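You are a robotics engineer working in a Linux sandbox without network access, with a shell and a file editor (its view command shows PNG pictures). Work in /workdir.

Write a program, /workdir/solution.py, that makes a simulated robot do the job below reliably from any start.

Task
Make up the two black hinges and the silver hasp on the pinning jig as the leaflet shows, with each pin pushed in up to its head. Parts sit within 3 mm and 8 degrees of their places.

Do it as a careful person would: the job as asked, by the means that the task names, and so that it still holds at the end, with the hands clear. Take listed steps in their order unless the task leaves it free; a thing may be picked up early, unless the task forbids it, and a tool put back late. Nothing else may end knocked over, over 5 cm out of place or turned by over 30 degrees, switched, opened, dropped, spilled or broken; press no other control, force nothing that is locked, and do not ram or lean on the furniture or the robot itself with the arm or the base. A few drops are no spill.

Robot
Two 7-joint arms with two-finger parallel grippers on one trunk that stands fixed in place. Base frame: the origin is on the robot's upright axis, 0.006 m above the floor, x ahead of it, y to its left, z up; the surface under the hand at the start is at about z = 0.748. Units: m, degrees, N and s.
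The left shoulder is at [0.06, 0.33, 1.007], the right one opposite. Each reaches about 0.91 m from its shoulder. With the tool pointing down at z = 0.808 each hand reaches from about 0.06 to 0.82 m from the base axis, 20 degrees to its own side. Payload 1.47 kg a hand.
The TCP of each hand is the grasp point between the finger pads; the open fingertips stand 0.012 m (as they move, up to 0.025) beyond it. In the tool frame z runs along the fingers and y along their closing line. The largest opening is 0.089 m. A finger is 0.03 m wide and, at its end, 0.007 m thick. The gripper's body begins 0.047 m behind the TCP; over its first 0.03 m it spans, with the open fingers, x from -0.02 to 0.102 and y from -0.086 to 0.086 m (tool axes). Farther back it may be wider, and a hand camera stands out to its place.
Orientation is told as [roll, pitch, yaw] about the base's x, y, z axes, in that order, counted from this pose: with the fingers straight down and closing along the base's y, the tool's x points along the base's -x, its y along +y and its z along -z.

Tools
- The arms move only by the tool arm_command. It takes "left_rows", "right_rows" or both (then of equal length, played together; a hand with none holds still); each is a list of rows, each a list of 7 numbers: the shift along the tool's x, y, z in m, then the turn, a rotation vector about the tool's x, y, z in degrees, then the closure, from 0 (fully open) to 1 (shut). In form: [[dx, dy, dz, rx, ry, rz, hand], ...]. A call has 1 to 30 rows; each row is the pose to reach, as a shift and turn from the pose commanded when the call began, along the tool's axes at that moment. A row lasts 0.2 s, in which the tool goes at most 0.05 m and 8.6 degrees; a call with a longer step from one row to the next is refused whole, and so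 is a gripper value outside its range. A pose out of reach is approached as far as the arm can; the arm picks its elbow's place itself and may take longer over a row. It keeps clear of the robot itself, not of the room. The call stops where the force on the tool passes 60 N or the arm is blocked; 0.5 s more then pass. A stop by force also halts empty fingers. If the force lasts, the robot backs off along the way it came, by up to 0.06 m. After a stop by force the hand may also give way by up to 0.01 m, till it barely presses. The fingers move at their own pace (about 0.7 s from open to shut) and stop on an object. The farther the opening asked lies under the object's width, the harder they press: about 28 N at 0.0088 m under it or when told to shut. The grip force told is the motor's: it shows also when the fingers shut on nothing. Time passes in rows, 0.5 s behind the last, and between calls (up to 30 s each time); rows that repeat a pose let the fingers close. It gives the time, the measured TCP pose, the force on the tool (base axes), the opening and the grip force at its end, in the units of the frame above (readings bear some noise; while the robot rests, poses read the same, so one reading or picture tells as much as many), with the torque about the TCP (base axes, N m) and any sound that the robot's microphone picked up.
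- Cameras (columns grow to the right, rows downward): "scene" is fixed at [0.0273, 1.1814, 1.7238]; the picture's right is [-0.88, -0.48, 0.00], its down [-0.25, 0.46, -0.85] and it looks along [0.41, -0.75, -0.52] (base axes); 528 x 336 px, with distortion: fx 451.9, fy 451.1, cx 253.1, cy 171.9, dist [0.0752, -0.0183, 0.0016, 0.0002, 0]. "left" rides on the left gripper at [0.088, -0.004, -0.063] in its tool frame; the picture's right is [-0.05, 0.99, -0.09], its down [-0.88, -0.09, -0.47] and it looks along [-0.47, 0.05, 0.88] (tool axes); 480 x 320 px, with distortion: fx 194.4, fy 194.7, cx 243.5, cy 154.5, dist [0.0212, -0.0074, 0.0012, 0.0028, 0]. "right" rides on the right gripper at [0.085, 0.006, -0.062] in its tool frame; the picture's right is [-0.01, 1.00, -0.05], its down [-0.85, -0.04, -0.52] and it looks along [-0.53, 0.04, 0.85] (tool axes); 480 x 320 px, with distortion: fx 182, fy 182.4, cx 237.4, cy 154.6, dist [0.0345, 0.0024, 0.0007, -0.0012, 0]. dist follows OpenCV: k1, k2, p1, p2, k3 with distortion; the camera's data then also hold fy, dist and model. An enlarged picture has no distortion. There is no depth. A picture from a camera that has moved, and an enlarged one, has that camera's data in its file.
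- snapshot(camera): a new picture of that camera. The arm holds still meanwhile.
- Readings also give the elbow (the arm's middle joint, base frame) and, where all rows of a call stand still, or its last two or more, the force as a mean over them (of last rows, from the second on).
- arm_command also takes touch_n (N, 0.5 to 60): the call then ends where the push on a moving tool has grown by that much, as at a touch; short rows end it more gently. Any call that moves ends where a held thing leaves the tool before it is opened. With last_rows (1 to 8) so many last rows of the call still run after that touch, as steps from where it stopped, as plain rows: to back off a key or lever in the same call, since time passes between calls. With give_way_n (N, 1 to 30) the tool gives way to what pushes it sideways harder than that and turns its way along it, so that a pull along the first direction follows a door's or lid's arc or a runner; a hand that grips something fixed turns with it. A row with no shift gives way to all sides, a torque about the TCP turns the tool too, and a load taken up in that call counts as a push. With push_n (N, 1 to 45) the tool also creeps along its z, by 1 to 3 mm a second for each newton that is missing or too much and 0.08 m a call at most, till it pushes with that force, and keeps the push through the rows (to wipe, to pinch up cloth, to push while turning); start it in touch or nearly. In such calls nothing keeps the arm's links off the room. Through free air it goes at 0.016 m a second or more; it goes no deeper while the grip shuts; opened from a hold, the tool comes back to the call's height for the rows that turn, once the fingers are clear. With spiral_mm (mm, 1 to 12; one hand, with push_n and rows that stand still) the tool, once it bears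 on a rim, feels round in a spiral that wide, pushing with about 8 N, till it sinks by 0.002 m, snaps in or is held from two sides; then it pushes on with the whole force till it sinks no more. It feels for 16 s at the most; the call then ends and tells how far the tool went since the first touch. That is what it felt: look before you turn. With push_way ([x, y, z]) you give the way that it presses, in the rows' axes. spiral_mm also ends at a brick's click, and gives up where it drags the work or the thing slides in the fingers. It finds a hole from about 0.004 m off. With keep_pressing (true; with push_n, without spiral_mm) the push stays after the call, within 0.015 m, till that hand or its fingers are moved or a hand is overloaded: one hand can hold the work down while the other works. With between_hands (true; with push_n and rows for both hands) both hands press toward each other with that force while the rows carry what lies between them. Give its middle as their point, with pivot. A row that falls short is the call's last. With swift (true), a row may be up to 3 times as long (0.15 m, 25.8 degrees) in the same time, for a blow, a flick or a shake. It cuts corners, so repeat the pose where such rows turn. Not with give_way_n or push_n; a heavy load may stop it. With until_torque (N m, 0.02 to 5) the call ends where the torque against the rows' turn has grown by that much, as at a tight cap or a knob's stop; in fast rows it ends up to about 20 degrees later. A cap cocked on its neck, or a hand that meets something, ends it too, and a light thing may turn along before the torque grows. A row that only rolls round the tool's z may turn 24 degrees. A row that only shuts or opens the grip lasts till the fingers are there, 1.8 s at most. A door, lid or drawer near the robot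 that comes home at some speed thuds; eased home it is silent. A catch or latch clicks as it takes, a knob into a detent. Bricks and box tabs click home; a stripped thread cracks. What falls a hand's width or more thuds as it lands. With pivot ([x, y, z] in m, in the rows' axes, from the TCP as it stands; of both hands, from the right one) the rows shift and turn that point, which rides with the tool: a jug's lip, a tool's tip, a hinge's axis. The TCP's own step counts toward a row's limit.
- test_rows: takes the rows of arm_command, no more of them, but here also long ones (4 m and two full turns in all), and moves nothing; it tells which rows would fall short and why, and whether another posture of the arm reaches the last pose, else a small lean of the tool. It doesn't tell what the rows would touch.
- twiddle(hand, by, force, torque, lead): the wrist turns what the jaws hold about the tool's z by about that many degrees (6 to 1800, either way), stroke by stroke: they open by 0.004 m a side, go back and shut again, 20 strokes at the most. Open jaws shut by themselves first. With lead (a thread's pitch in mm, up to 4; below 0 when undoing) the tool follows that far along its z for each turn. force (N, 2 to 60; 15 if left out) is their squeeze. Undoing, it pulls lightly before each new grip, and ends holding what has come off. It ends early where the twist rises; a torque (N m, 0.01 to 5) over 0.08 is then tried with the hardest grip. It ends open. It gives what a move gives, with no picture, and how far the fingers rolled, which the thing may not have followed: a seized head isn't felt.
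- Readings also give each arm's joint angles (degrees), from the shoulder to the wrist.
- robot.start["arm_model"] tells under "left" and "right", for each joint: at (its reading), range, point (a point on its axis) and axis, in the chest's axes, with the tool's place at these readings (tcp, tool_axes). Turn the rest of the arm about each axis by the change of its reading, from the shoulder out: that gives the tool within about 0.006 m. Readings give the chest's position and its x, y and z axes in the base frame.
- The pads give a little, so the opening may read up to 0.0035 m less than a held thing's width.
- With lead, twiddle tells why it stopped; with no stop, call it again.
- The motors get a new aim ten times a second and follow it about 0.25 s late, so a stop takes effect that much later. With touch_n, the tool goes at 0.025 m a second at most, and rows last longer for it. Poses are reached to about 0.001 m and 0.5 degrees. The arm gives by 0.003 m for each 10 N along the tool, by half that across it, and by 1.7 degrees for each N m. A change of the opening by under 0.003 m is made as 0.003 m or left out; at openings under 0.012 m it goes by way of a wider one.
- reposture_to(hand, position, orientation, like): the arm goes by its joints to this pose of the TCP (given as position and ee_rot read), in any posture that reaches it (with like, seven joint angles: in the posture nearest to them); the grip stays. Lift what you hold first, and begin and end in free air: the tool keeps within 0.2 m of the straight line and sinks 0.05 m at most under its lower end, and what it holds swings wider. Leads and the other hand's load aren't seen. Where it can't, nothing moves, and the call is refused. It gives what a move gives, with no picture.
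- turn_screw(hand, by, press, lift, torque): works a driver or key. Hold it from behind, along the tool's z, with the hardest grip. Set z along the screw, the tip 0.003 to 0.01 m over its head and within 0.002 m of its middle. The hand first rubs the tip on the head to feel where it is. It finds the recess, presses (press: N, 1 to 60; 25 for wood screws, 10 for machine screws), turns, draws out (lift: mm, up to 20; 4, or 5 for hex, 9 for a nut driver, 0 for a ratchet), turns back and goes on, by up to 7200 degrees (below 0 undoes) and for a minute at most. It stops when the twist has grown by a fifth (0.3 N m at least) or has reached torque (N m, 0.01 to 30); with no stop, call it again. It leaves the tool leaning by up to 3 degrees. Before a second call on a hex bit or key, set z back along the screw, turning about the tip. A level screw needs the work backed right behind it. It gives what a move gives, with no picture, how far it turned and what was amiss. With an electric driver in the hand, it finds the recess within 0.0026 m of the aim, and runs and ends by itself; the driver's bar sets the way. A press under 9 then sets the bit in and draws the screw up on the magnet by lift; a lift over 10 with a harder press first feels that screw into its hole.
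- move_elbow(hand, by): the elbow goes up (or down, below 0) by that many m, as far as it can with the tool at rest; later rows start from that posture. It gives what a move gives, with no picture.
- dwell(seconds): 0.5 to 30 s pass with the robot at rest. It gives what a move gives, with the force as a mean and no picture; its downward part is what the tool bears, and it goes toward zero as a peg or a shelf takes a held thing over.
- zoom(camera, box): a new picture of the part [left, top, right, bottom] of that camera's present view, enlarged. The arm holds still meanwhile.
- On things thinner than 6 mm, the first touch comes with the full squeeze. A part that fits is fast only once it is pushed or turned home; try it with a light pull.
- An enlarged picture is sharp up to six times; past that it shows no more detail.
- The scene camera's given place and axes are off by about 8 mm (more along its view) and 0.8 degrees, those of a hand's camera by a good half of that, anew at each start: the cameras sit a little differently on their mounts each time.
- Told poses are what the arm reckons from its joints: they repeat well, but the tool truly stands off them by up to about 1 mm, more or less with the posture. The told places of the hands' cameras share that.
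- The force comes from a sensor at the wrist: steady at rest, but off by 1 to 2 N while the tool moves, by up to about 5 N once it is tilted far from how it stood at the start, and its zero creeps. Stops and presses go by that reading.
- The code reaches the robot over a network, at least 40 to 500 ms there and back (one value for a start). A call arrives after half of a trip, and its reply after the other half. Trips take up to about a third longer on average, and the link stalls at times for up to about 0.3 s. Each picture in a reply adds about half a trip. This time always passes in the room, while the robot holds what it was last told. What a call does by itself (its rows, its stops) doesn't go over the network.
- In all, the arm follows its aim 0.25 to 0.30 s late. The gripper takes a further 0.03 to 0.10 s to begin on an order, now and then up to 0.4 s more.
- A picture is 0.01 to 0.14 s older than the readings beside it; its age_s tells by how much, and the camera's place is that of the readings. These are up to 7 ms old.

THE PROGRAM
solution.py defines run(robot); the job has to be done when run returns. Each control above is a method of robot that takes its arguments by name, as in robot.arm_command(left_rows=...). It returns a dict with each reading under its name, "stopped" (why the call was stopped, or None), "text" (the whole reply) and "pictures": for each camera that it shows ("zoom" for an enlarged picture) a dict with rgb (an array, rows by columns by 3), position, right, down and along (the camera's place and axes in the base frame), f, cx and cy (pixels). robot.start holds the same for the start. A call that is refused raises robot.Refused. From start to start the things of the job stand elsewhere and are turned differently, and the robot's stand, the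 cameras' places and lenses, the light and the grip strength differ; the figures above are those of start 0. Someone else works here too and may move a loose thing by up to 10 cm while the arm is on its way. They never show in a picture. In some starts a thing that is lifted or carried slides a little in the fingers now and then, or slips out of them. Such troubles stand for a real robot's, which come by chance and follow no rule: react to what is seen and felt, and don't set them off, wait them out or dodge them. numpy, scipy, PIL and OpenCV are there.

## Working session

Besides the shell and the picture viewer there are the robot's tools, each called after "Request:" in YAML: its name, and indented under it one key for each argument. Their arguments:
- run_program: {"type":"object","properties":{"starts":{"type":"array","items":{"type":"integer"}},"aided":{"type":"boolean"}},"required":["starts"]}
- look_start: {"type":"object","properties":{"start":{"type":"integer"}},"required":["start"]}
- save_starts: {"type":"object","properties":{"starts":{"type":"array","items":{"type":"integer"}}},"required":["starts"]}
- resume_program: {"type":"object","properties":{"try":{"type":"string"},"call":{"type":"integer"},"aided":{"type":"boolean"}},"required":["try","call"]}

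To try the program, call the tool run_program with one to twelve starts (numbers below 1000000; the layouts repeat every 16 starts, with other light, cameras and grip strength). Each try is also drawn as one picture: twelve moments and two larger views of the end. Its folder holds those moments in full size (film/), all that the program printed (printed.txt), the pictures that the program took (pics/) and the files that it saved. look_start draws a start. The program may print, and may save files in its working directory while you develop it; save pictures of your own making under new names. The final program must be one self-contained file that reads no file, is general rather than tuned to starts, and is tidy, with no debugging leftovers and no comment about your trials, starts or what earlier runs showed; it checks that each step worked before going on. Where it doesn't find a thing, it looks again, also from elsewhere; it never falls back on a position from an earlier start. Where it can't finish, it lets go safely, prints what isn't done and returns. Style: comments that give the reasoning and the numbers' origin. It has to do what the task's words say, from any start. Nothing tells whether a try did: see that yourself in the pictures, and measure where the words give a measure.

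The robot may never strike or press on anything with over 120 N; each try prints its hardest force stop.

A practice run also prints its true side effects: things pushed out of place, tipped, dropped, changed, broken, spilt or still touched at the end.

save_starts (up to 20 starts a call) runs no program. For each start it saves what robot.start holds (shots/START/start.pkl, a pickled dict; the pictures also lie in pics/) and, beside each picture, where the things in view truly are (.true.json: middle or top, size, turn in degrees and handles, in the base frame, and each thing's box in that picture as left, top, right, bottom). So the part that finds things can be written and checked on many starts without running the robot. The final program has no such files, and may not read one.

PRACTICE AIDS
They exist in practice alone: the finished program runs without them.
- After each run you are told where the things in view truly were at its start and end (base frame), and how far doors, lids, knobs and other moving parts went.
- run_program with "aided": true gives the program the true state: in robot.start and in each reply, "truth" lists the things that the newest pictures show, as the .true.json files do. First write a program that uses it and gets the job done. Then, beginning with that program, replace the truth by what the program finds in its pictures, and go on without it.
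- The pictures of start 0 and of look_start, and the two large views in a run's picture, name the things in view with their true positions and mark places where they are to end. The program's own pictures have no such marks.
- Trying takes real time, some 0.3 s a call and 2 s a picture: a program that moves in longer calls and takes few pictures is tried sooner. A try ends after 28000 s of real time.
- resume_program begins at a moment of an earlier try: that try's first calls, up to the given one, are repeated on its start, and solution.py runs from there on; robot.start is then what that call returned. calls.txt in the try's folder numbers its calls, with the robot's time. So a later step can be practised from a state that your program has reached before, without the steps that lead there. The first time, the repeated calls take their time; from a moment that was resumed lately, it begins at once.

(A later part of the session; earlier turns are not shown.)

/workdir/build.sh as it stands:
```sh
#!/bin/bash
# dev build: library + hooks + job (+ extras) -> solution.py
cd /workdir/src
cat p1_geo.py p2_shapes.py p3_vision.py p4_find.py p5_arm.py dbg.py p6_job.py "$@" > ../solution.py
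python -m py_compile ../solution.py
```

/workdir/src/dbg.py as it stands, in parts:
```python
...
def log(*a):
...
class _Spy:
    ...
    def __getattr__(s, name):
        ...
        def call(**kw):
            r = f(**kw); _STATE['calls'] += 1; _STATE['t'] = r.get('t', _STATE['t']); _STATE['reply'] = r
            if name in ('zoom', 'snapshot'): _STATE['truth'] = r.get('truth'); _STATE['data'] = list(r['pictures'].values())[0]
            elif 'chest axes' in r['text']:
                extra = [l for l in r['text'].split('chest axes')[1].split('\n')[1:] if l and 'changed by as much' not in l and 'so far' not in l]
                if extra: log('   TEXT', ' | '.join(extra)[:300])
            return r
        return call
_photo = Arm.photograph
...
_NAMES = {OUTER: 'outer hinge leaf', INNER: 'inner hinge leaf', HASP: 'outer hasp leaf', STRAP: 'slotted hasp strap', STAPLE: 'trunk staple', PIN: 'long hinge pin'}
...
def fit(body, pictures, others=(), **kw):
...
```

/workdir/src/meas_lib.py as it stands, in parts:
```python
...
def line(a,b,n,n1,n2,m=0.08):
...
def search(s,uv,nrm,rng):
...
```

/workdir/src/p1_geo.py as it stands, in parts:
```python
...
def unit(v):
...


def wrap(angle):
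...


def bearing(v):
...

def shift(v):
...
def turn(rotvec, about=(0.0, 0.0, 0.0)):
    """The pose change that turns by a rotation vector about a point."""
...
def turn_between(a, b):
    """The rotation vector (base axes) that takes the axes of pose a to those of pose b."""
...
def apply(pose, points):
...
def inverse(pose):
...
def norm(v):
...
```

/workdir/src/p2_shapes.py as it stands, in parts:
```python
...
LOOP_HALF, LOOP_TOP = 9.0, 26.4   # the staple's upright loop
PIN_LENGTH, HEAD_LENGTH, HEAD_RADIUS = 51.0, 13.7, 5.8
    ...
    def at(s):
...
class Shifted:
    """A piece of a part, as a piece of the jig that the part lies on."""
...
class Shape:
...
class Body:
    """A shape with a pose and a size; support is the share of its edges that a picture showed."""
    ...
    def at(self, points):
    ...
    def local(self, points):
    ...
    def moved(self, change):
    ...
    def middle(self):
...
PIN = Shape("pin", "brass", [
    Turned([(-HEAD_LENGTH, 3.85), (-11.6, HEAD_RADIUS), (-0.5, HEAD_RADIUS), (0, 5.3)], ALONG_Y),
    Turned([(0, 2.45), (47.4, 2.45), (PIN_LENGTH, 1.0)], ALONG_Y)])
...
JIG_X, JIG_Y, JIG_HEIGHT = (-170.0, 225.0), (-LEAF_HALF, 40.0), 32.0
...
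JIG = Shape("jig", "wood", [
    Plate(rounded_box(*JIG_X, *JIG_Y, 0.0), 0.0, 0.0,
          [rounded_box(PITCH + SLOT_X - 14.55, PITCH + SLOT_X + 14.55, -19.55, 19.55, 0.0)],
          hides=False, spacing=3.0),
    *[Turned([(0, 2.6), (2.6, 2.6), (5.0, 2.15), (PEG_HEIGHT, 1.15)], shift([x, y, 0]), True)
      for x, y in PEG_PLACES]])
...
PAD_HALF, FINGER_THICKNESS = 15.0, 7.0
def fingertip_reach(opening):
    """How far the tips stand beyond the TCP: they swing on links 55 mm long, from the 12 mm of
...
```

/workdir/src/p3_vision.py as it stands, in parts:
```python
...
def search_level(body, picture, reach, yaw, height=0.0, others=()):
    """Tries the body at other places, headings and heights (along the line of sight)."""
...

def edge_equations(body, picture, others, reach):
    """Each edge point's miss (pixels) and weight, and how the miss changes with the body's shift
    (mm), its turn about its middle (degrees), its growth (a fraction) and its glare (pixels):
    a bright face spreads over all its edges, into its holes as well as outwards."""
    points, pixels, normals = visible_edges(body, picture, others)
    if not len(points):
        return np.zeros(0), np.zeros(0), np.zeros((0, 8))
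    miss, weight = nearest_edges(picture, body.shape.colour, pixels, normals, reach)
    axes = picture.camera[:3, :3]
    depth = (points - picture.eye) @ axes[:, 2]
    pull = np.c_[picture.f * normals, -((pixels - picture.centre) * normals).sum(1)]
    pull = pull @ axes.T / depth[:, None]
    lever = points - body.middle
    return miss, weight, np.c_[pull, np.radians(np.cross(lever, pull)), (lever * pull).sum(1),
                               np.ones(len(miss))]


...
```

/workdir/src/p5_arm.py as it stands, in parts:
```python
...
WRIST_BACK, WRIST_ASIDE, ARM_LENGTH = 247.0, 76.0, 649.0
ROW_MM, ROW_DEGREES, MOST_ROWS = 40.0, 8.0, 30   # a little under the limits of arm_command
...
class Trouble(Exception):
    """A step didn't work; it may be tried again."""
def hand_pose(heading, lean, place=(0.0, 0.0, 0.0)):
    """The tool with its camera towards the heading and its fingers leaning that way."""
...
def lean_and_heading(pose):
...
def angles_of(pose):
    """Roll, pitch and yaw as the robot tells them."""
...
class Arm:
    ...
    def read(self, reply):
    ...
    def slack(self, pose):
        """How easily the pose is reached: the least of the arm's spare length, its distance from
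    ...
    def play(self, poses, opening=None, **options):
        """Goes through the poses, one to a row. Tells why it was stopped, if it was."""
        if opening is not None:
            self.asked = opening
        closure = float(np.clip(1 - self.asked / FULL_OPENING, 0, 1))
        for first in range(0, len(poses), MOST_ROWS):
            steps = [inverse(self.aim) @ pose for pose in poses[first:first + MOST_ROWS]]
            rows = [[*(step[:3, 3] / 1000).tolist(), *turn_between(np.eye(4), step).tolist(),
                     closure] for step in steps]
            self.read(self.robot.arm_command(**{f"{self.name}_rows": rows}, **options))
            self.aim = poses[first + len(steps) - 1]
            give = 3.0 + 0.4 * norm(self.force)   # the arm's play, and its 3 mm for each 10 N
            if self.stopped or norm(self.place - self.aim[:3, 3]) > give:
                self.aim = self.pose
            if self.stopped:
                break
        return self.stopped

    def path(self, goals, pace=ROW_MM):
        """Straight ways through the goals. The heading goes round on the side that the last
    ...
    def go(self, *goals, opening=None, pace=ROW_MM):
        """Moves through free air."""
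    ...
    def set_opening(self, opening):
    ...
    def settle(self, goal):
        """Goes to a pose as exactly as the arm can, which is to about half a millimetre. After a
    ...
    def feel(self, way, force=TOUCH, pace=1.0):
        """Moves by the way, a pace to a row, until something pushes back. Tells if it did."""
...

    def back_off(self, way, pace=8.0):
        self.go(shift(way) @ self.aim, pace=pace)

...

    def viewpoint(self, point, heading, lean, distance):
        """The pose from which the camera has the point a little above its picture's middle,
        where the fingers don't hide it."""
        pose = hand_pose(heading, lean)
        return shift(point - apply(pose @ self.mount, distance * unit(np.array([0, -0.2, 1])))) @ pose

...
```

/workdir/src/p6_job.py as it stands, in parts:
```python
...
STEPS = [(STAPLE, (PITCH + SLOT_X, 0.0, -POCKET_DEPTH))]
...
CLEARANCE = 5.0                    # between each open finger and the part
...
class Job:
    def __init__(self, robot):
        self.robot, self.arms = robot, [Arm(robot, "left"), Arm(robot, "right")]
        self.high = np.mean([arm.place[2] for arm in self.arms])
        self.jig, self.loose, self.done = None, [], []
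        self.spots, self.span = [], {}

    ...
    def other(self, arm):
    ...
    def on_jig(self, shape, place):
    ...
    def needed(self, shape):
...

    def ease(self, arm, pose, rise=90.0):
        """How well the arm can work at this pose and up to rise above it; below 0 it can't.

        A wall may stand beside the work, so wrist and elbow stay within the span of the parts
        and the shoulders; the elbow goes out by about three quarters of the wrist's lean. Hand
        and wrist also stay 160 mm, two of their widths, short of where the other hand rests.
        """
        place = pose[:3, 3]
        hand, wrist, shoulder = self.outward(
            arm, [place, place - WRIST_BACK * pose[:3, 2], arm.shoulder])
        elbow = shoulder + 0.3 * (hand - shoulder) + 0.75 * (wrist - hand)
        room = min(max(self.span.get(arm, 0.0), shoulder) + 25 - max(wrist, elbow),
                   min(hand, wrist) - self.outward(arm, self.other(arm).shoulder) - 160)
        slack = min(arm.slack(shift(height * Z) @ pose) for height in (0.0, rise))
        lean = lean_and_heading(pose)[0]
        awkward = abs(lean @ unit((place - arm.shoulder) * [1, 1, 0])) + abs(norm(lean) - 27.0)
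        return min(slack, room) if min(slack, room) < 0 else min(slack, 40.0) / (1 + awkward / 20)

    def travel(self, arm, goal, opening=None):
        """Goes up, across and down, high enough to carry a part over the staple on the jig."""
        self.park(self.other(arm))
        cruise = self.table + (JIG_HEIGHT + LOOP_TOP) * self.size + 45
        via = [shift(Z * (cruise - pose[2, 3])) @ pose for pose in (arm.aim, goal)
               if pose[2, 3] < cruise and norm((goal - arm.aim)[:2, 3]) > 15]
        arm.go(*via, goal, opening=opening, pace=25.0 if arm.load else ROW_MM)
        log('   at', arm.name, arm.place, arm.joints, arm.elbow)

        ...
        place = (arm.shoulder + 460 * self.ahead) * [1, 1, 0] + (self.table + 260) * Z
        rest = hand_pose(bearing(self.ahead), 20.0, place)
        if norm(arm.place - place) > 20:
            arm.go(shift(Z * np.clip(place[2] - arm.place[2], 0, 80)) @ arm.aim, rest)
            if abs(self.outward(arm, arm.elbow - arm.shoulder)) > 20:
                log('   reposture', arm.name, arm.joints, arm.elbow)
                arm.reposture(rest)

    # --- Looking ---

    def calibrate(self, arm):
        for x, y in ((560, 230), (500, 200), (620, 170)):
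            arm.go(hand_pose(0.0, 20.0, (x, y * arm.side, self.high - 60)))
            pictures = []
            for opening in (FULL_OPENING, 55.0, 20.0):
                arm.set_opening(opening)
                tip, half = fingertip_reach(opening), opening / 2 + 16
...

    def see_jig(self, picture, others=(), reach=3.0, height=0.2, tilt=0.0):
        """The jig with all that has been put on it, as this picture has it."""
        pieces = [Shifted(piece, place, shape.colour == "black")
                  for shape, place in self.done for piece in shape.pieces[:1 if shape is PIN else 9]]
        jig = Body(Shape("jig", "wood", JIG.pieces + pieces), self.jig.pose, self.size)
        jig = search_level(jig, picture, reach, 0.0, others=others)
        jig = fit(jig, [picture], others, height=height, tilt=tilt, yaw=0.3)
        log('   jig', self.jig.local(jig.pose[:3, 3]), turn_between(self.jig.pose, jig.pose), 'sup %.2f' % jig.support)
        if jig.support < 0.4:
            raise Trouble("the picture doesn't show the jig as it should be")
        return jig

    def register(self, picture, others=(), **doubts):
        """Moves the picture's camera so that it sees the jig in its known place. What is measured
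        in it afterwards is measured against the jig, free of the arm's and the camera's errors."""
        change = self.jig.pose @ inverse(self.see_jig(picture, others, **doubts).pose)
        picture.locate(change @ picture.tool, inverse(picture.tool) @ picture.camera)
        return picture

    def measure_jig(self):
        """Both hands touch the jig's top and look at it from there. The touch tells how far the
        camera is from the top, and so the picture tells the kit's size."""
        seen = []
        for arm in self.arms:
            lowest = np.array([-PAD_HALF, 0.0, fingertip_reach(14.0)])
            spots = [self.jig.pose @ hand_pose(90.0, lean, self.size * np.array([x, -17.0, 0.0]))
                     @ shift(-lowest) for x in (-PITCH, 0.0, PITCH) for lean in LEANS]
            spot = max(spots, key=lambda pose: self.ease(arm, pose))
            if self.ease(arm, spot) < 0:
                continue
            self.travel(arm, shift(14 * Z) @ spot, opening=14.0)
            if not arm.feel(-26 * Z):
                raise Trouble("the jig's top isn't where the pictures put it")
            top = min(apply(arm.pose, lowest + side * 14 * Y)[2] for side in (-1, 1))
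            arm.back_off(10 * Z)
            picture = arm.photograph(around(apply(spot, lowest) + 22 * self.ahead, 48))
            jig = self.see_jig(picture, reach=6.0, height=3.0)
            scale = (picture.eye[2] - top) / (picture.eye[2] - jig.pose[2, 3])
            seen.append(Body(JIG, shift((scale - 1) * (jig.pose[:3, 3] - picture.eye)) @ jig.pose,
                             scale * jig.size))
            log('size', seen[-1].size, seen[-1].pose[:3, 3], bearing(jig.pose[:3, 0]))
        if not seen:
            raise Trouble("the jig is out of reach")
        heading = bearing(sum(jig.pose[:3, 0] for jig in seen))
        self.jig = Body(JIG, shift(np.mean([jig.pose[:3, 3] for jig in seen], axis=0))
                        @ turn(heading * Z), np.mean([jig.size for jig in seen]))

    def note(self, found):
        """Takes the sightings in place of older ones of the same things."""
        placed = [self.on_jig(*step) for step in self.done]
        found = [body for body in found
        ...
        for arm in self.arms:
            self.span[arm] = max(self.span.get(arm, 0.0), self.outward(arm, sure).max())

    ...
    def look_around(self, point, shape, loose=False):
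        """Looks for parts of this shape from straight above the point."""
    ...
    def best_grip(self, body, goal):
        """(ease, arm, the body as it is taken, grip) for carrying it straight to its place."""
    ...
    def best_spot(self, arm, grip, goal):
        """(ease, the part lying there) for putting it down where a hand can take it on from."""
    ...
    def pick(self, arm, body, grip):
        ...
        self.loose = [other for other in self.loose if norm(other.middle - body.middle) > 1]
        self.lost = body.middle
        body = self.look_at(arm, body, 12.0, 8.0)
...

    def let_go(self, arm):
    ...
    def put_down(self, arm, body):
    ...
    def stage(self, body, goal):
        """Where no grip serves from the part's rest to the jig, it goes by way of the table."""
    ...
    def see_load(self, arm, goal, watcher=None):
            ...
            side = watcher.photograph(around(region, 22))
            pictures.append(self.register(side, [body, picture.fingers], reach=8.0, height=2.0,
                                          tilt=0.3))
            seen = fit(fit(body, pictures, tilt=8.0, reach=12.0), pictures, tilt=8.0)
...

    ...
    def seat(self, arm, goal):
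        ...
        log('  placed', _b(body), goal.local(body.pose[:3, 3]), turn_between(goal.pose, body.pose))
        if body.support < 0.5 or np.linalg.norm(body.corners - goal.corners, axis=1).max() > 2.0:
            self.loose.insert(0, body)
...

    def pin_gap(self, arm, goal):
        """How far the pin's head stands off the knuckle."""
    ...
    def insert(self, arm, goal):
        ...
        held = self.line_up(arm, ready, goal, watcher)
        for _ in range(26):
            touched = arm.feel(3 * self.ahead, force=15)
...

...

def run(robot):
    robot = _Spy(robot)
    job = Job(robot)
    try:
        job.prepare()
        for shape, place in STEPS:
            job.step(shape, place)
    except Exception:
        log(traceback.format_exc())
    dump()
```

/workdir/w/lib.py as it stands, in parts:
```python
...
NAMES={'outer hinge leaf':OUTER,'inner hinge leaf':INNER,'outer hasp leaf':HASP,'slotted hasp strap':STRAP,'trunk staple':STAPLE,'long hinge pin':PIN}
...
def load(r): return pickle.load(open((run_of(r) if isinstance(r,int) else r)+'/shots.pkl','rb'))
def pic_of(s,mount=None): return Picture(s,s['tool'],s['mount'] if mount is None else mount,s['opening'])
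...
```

```bash
cd /workdir
cd w && cat >> lib.py <<'EOF'
import re
exec(re.search(r'STEPS = .*?\n\n',open('/workdir/src/p6_job.py').read(),re.S)[0])
SH={s.name:s for s in NAMES.values()}
def composite(k): return Shape('jig','wood',JIG.pieces+[Shifted(q,pl,sh.colour=='black') for sh,pl in STEPS[:k] for q in sh.pieces[:1 if sh is PIN else 9]])
EOF
cat > t24.py <<'EOF'
from lib import *
for n in (16,26,31):
    r=f'/workdir/runs/012_start{n}'; S=load(r); lg=open(r+'/log.txt').read()
    steps=[int(c) for c in re.findall(r'\[(\d+) \d+s\] STEP',lg)]
    z=np.array([[float(v) for v in m] for m in re.findall(r'size (\S+) \[ *(\S+) +(\S+) +(\S+) *\] (\S+)',lg)]).mean(0)
    nom=shift(z[1:4])@turn(z[4]*Z)
    for s in S:
        if s['tag'] not in('seat','pin_gap'): continue
        k=sum(c<s['call'] for c in steps)-1; sh,pl=STEPS[k]; p=pic_of(s); line=f"{n} {k} {s['hand'][0]} {sh.name[:7]:7}"
        for kw in (dict(height=2.0),dict(height=2.0,tilt=0.5)):
            goal=Body(sh,nom@shift(z[0]*np.array(pl)),z[0]); j=Body(composite(k),nom,z[0])
            j=search_level(j,p,3.0,0.0,others=[goal]); j=fit(j,[p],[goal],yaw=0.3,reach=7.0,**kw)
            goal=Body(sh,j.pose@shift(z[0]*np.array(pl)),z[0]); oth=[Body(a,j.pose@shift(z[0]*np.array(b)),z[0]) for a,b in STEPS[:k]]
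            b=fit(goal,[p],oth,tilt=5.0*(sh is not PIN))
            line+=' | jig %s %s %.2f part %s %s %.2f'%(Body(JIG,nom).local(j.pose[:3,3]+j.pose[:3,:3]@pl).round(1)-pl,(turn_between(nom,j.pose)@nom[:3,:3]).round(1)[:2],j.support,goal.local(b.pose[:3,3]).round(1),(turn_between(goal.pose,b.pose)@nom[:3,:3]).round(1)[:2],b.support)
        print(re.sub(' +',' ',line))
EOF
python t24.py
```

```text
16 0 r staple | jig [0.5 0.2 0.3] [-0. 0.] 0.94 part [-0.2 0.5 0.5] [-0.2 0.2] 0.83 | jig [0.5 0.2 0.3] [-0.1 0. ] 0.93 part [-0.2 0.5 0.5] [-0.1 0.2] 0.83
16 1 l outer h | jig [-0.3 0.3 0.2] [-0. -0.] 0.97 part [ 0.1 0.3 -0.2] [-0.2 -0.3] 0.93 | jig [-0.3 0.4 0.3] [-0.1 -0. ] 0.98 part [ 0.1 0.3 -0.3] [-0. -0.2] 0.93
16 2 l inner h | jig [-0.1 0.4 -0.2] [-0. -0.] 0.91 part [-0.3 0.3 0.3] [-0.3 -0.5] 0.90 | jig [-0.1 0.4 -0.2] [-0.6 -0.2] 0.91 part [-0.2 0.2 0.3] [ 0.2 -0.3] 0.90
16 3 l pin | jig [-0.6 0.5 0.4] [ 0. -0.] 0.63 part [ 0.3 -0.8 -3.4] [0. 0.] 1.00 | jig [-0.6 0.5 0.3] [ 0.1 -0. ] 0.63 part [ 0.3 -0.7 -3.4] [0. 0.] 1.00
16 4 l outer h | jig [0.3 0.1 0.2] [-0. 0.] 0.75 part [ 0.3 0.5 -0.6] [-0.3 0.4] 0.89 | jig [0.3 0.1 0.6] [-0.4 0.1] 0.76 part [ 0.3 0.6 -1. ] [0. 0.3] 0.88
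16 5 r inner h | jig [-0.3 0.3 -0.1] [-0. 0.] 0.92 part [-0.1 0.3 0.5] [-0.5 -0.2] 0.92 | jig [-0.3 0.3 0. ] [-0.3 -0. ] 0.95 part [-0.1 0.3 0.5] [-0.2 -0.2] 0.92
26 0 r staple | jig [ 1.2 -0.6 -0.7] [0. 0.] 0.84 part [ 0.5 -0.4 0.5] [ 0.1 -0.1] 0.87 | jig [ 1.2 -0.5 -0.8] [0.4 0.2] 0.90 part [ 0.5 -0.6 0.5] [-0.2 -0.3] 0.87
26 1 l outer h | jig [-1.1 0.4 0. ] [-0. -0.] 0.97 part [ 0.1 0.5 -0.4] [-0.3 -0.4] 0.91 | jig [-1.1 0.4 0.1] [-0.2 -0.1] 0.96 part [ 0.1 0.5 -0.5] [-0.2 -0.3] 0.91
26 2 l inner h | jig [-1.6 0.8 -0.6] [-0. 0.] 0.82 part [0.3 0.6 1.3] [ 0.5 -0.5] 0.90 | jig [-1.5 0.8 -0.3] [-0.6 -0.4] 0.88 part [0.3 0.6 1. ] [ 1.1 -0.1] 0.90
26 3 l pin | jig [-1.1 0.3 -0.4] [0. 0.] 0.70 part [-0. 1.4 -0.1] [ 0. -0.] 0.00 | jig [-1.1 0.3 -0.5] [ 0.2 -0. ] 0.70 part [-0. 1.4 -0.1] [ 0. -0.] 0.00
26 4 r outer h | jig [ 0.4 -0.7 -0.1] [-0. -0.] 0.77 part [-0.3 0.6 -0.7] [0.1 0.2] 0.89 | jig [ 0.4 -0.7 -0. ] [-0.1 -0.2] 0.77 part [-0.3 0.6 -0.8] [0.2 0.4] 0.89
26 5 l inner h | jig [-0.1 0.7 -0. ] [-0. 0.] 0.87 part [-0.1 -0.3 0.6] [-0.1 -0.2] 0.90 | jig [-0.1 0.7 -0. ] [-0.3 -0.3] 0.94 part [-0.1 -0.3 0.6] [0.2 0. ] 0.90
26 6 l pin | jig [-0.4 0.3 0.2] [0. 0.] 0.67 part [ 0.4 0.6 -0. ] [-0. -0.] 0.00 | jig [-0.2 0.3 0.3] [0. 0.3] 0.67 part [ 0.2 0.6 -0.1] [ 0. -0.] 0.00
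26 7 r outer h | jig [ 1.2 -0.5 -0.3] [ 0. -0.] 0.76 part [-0.1 0.2 -0. ] [0.3 0.2] 0.72 | jig [ 1.2 -0.5 -0.2] [-0.1 -0.1] 0.78 part [-0.1 0.2 -0.1] [0.3 0.3] 0.72
26 8 l hasp st | jig [0.5 0.4 1.9] [-0. -0.] 0.72 part [-0. 0.3 0.7] [-0.2 0.4] 1.00 | jig [0.7 0.6 0.9] [-0.3 -0.3] 0.73 part [-0.2 0. 1.6] [0.1 0.6] 1.00
31 0 r staple | jig [ 0.6 -0.4 -0.3] [-0. -0.] 0.84 part [0.5 0.5 1. ] [-0.1 -0.2] 0.84 | jig [ 0.7 -0.3 0.1] [ 0. -0.4] 0.96 part [0.4 0.4 0.6] [-0.1 0.2] 0.84
31 1 l outer h | jig [ 0.3 -0.2 -0.3] [ 0. -0.] 0.98 part [-0.2 0.3 -0.3] [ 0.2 -0.3] 0.94 | jig [ 0.3 -0.2 -0.2] [ 0.1 -0.2] 0.99 part [-0.2 0.3 -0.4] [ 0.2 -0.1] 0.94
31 2 l inner h | jig [-0.4 0.2 0.1] [-0. -0.] 0.97 part [-0.2 0.3 -0. ] [ 0.4 -0.7] 0.91 | jig [-0.4 0.2 -0.1] [-0.3 -0.2] 0.97 part [-0.1 0.3 0.2] [ 0.8 -0.5] 0.90
31 3 l pin | jig [0.1 0.2 0.2] [0. 0.] 0.64 part [-1. 2.7 -0.6] [ 0. -0.] 0.19 | jig [0.1 0.2 0.2] [0.1 0. ] 0.63 part [-1.1 2.7 -0.5] [-0. 0.] 0.22
31 4 r outer h | jig [-0.8 -0.8 0. ] [-0. -0.] 0.77 part [ 0.1 0.5 -0.1] [ 0.1 -0.8] 0.95 | jig [-0.8 -0.8 0.2] [-0.1 -0.3] 0.76 part [ 0.2 0.5 -0.4] [ 0.2 -0.4] 0.95
```

```bash
cd /workdir/src && python - <<'EOF'
s=open('p5_arm.py').read()
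s=s.replace("give = 3.0 + 0.4 * norm(self.force)   # the arm's play, and its 3 mm for each 10 N",
 "give = 4.0 + 0.8 * norm(self.force)   # more than the arm bends under this force")
a=s.index('    def back_off'); b=s.index('    def viewpoint')
s=s[:a]+'''    def press(self, start, way, distance, limit):
        """Pushes from the start along a level way, by the distance or till the force reaches the
        limit, and lets the push go. Tells how far it went. The outstretched arm bends downwards
        by about 0.3 mm for each N of such a push, so each step also aims back at the line."""
        rest, opening, step, push = self.force, self.opening, 2.0, 0.0
        gone = (self.place - start[:3, 3]) @ way
        for _ in range(int(distance + limit)):
            on_line = shift(gone * way) @ start
            change = (shift(step * way + 0.8 * (on_line[:3, 3] - self.place))
                      @ turn(0.5 * turn_between(self.pose, on_line), self.aim[:3, 3]))
            stopped = self.play([change @ self.aim] * 2)
            gone, before = (self.place - start[:3, 3]) @ way, push
            push = (rest - self.force) @ way
            log('   push %.1f %.1f N' % (gone, push), self.place - start[:3, 3] - gone * way, self.force - rest + push * way, self.opening)
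            if stopped or push > limit or gone > distance or self.opening < opening - 0.7:
                break
            step = 3.5 if abs(push - before) < 1.0 and gone < distance - 7 else 1.5
        self.play([self.pose] * 2)
        return gone

    def back_off(self, way, pace=8.0):
        self.go(shift(way) @ self.aim, pace=pace)

    def reposture(self, pose):
        """Goes to a pose in free air with the elbow on top: the first joint points the arm at
        the wrist, and the third is untwisted."""
        outward = bearing(pose[:3, 3] - WRIST_BACK * pose[:3, 2] - self.shoulder)
        like = [-self.side * outward, self.joints[1], 0.0, *self.joints[3:]]
        if norm(turn_between(self.pose, pose)) > 10:   # and the wrist too
            roll = self.side * wrap(lean_and_heading(pose)[1] - outward)
            like[1:] = [0.0, 0.0, 115.0, 0.0, 50.0, roll]
        self.read(self.robot.reposture_to(hand=self.name, position=(pose[:3, 3] / 1000).tolist(),
                                          orientation=angles_of(pose).tolist(),
                                          like=[float(angle) for angle in like]))
        self.aim = self.pose

'''+s[b:]
open('p5_arm.py','w').write(s)

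s=open('p6_job.py').read()
a=s.index('    def travel'); b=s.index('    # --- Looking')
s=s[:a]+'''    def glide(self, arm, goal, opening=None):
        """A long move in free air. The arm picks its elbow's place itself and lets it wander, so
        the way is gone in stretches, and the elbow is put back on top if it leaves the span."""
        pace = 25.0 if arm.load else ROW_MM
        limit = max(self.span[arm], self.outward(arm, arm.shoulder))
        for _ in range(12):
            room = limit - self.outward(arm, arm.elbow)
            if room < -8 and abs(arm.joints[2]) > 10:
                log('   TUCK', arm.name, arm.joints, room)
                arm.reposture(arm.aim)
                log('     ->', arm.joints, limit - self.outward(arm, arm.elbow))
            poses, rows = arm.path([goal], pace), int(max(3, (room + 25) / 6))   # 6 mm to a row
            if len(poses) <= rows:
                break
            arm.go(poses[rows - 1], opening=opening, pace=pace)
        arm.go(goal, opening=opening, pace=pace)

    def travel(self, arm, goal, opening=None):
        """Goes up, across and down, high enough to carry a part over the staple on the jig."""
        self.park(self.other(arm))
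        if norm((goal - arm.aim)[:2, 3]) > 15 or norm(turn_between(arm.aim, goal)) > 15:
            cruise = self.table + (JIG_HEIGHT + LOOP_TOP) * self.size + 45
            if arm.aim[2, 3] < cruise:
                arm.back_off((cruise - arm.aim[2, 3]) * Z, 25.0)
            self.glide(arm, shift(max(cruise - goal[2, 3], 0) * Z) @ goal, opening)
        if norm(goal - arm.aim) > 0.01 or opening not in (None, arm.asked):
            arm.go(goal, opening=opening, pace=15.0)
        log('   at', arm.name, arm.place, arm.joints, arm.elbow)

    def park(self, arm):
        """Takes the hand out of the other's way, to a pose with the elbow on top."""
        place = (arm.shoulder + 520 * self.ahead) * [1, 1, 0] + (self.table + 250) * Z
        if norm(arm.place - place) > 20:
            if arm.place[2] < place[2] - 60:
                arm.back_off((place[2] - 60 - arm.place[2]) * Z, ROW_MM)
            arm.reposture(hand_pose(bearing(self.ahead), 20.0, place))

'''+s[b:]
s=s.replace("def ease(self, arm, pose, rise=90.0):","def ease(self, arm, pose, rise=80.0):")
s=s.replace("self.spots, self.span = [], {}","self.spots, self.span, self.last = [], dict.fromkeys(self.arms, 0.0), None").replace("self.span.get(arm, 0.0)","self.span[arm]").replace("self.lost","self.last")
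s=s.replace('''            if arm.place[2] < place[2] - 60:
                arm.back_off((place[2] - 60 - arm.place[2]) * Z, ROW_MM)
''','''            rise = place[2] - 70 - arm.place[2]
            if rise > 0:   # an outstretched arm can only rise if it comes in as well
                inward = unit((arm.shoulder - arm.place) * [1, 1, 0])
                arm.back_off(rise * (Z + 0.5 * inward * (arm.slack(arm.pose) < 60)), ROW_MM)
''')
s=s.replace("def see_jig(self, picture, others=(), reach=3.0, height=0.2, tilt=0.0):","def see_jig(self, picture, others=(), reach=3.0, tilt=0.4):")
s=s.replace("height=height, tilt=tilt, yaw=0.3)","height=2.0, tilt=tilt, yaw=0.3, reach=7.0)").replace("jig.support < 0.4:","jig.support < 0.35:")
s=s.replace("def register(self, picture, others=(), **doubts):","def register(self, picture, others=(), reach=3.0):").replace("others, **doubts)","others, reach)")
s=s.replace("reach=6.0, height=3.0)","reach=6.0, tilt=0.0)")
s=s.replace('''reach=8.0, height=2.0,
                                          tilt=0.3))''','reach=8.0))')
s=s.replace("axis=1).max() > 2.0:","axis=1).max() > 2.5:")
a=s.index('        for _ in range(26):'); b=s.index('def run(')
s=s[:a]+'''        # The pads begin to slip on the head at about 24 N.
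        depth = arm.press(ready.pose @ inverse(held.pose), self.ahead, length + 7, 19.0) - 5
        if depth < 7.0 * self.size:
            arm.back_off(-(depth + 8) * self.ahead)
            raise Trouble("the pin doesn't go into the knuckle")
        self.let_go(arm)
        self.last = goal.middle
        arm.back_off(-(depth - length + 45) * self.ahead, ROW_MM)
        for limit in (30.0, 42.0, 50.0, None):
            gap = self.pin_gap(arm, goal)
            if gap < 1.0:
                return
            if limit:
                self.push_home(arm, goal, gap, limit)
        raise Trouble("the pin doesn't go in up to its head")

    def push_home(self, arm, goal, gap, limit):
        """Pushes on the end of a pin's head with the back of a shut finger, which can't slip."""
        end = goal.at([0, -HEAD_LENGTH, -0.7]) - (gap + 5) * self.ahead
        poses = [shift(end) @ turn(lean * goal.pose[:3, 0])
                 @ hand_pose(bearing(self.ahead) + 90 * side, 0.0)
                 @ shift([0, -side * FINGER_THICKNESS, -fingertip_reach(0.0)])
                 for lean in LEANS for side in (-1, 1)]
        start = max(poses, key=lambda pose: self.ease(arm, shift((gap + 25) * self.ahead) @ pose))
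        view = arm.aim
        self.travel(arm, shift(15 * Z) @ start, opening=0.0)
        if arm.feel(-15 * Z, pace=2.5):
            raise Trouble("something lies behind the pin's head")
        arm.settle(start)
        arm.press(start, self.ahead, gap + 8, limit)
        arm.back_off(-5 * self.ahead)
        self.travel(arm, view, opening=20.0)

    def attempt(self, goal):
        shape = goal.shape
        if self.last is not None:
            self.look_around(self.last, shape, loose=True)
            near = self.last
        else:
            candidates = [body for body in self.loose if body.shape is shape][:self.needed(shape)]
            near = max(candidates, key=lambda body: self.best_grip(body, goal)[0]).middle
            self.look_around(near, shape)
        body = min([b for b in self.loose if b.shape is shape], key=lambda b: norm(b.middle - near) - 300 * b.support)
        if self.best_grip(body, goal)[0] < 2:
            body = self.stage(body, goal)
        ease, arm, body, grip = self.best_grip(body, goal)
        log('  carry', ease, arm.name, lean_and_heading(body.pose @ grip))
        self.pick(arm, body, grip)
        (self.insert if shape is PIN else self.seat)(arm, goal)

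    def recover(self, goal):
        for arm in self.arms:
            if arm.load and arm.opening > 4.0:
                arm.back_off(15 * Z)
                self.put_down(arm, self.best_spot(arm, inverse(arm.load.pose), goal)[1])
                self.last = self.loose[0].middle
            elif arm.load:
                self.last = arm.load.moved(arm.pose).middle * [1, 1, 0] + (self.table + 15) * Z
                arm.load = None
            elif arm.asked == 0.0:
                arm.set_opening(arm.opening + 2 * CLEARANCE)
                arm.back_off(30 * Z)

    def step(self, shape, place):
        goal, self.last = self.on_jig(shape, place), None
        log('STEP', len(self.done), shape.name)
        for _ in range(4):
            try:
                self.recover(goal)
                self.attempt(goal)
                self.done.append((shape, place))
                return
            except (Trouble, self.robot.Refused) as trouble:
                log('TROUBLE', trouble)
        raise Trouble("gave up")


'''+s[b:]
s=s.replace('''            job.step(shape, place)
''','''            job.step(shape, place)
        for arm in job.arms:
            job.park(arm)
        log('DONE')
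''')
s=s.replace("    job = Job(robot)\n","    job = _STATE['job'] = Job(robot)\n")
open('p6_job.py','w').write(s)

s=open('dbg.py').read()
s=s.replace("            return r\n","""            _watch(r)
            return r
""")
s+='''
def _watch(r):
    job = _STATE.get('job')
    if not job or job.jig is None: return
    for arm in job.arms:
        u = job.outward(arm, 1000 * np.array(r[arm.name + '_elbow'])) - max(job.span[arm], job.outward(arm, arm.shoulder))
        if u > max(15, _STATE.get(arm.name, 0) + 3): _STATE[arm.name] = u; log('   ELBOW', arm.name, '%.0f' % u, r[arm.name + '_joint angles'])
        if arm.load and r.get('truth'):
            a = Arm.__new__(Arm); a.name = arm.name; a.read(r); b = arm.load.moved(a.pose)
            T = [t for t in r['truth'] if t['name'] == _NAMES[b.shape]]
            if not T: continue
            t = min(T, key=lambda t: norm(1000 * np.array(t['centre']) - b.middle)); p = apply(inverse(a.pose), 1000 * np.array(t['centre']))
            last = _STATE.get('inhand'); _STATE['inhand'] = p
            if last is not None and norm(p - last) > 2.2: log('   SLID', b.shape.name, (a.pose[:3, :3] @ (p - last)) @ b.pose[:3, :3], 'tilt', t['tilt'], 'dyaw %.0f' % wrap(t['yaw'] - bearing(b.pose[:3, 0])), 'h %.0f' % (b.middle[2] - job.table), 'open', round(a.opening, 1))
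    if not any(arm.load for arm in job.arms): _STATE['inhand'] = None
'''
open('dbg.py','w').write(s)
EOF
cd .. && ./build.sh && cat > w/sum.sh <<'EOF'
#!/bin/bash
# sum.sh RUNNO : short digest of each try's log
for d in /workdir/runs/$1_start*; do echo "== $(basename $d) steps $(grep -c STEP $d/log.txt) stages $(grep -c STAGE $d/log.txt) tucks $(grep -c TUCK $d/log.txt) gaps $(grep -o 'gap [-0-9.]*' $d/log.txt | cut -c5- | tr '\n' ' ') $(grep DONE $d/log.txt)"
grep -E "${2:-TROUBLE|SLID|TOUCHED|Error|ELBOW right}" $d/log.txt | sed -E 's/; the commanded pose.*//; s/  +/ /g; s/the (left|right) arm was stopped: //' | cut -c1-150 | head -${3:-12}; done
EOF
chmod +x w/sum.sh
```

```text
(no output)
```

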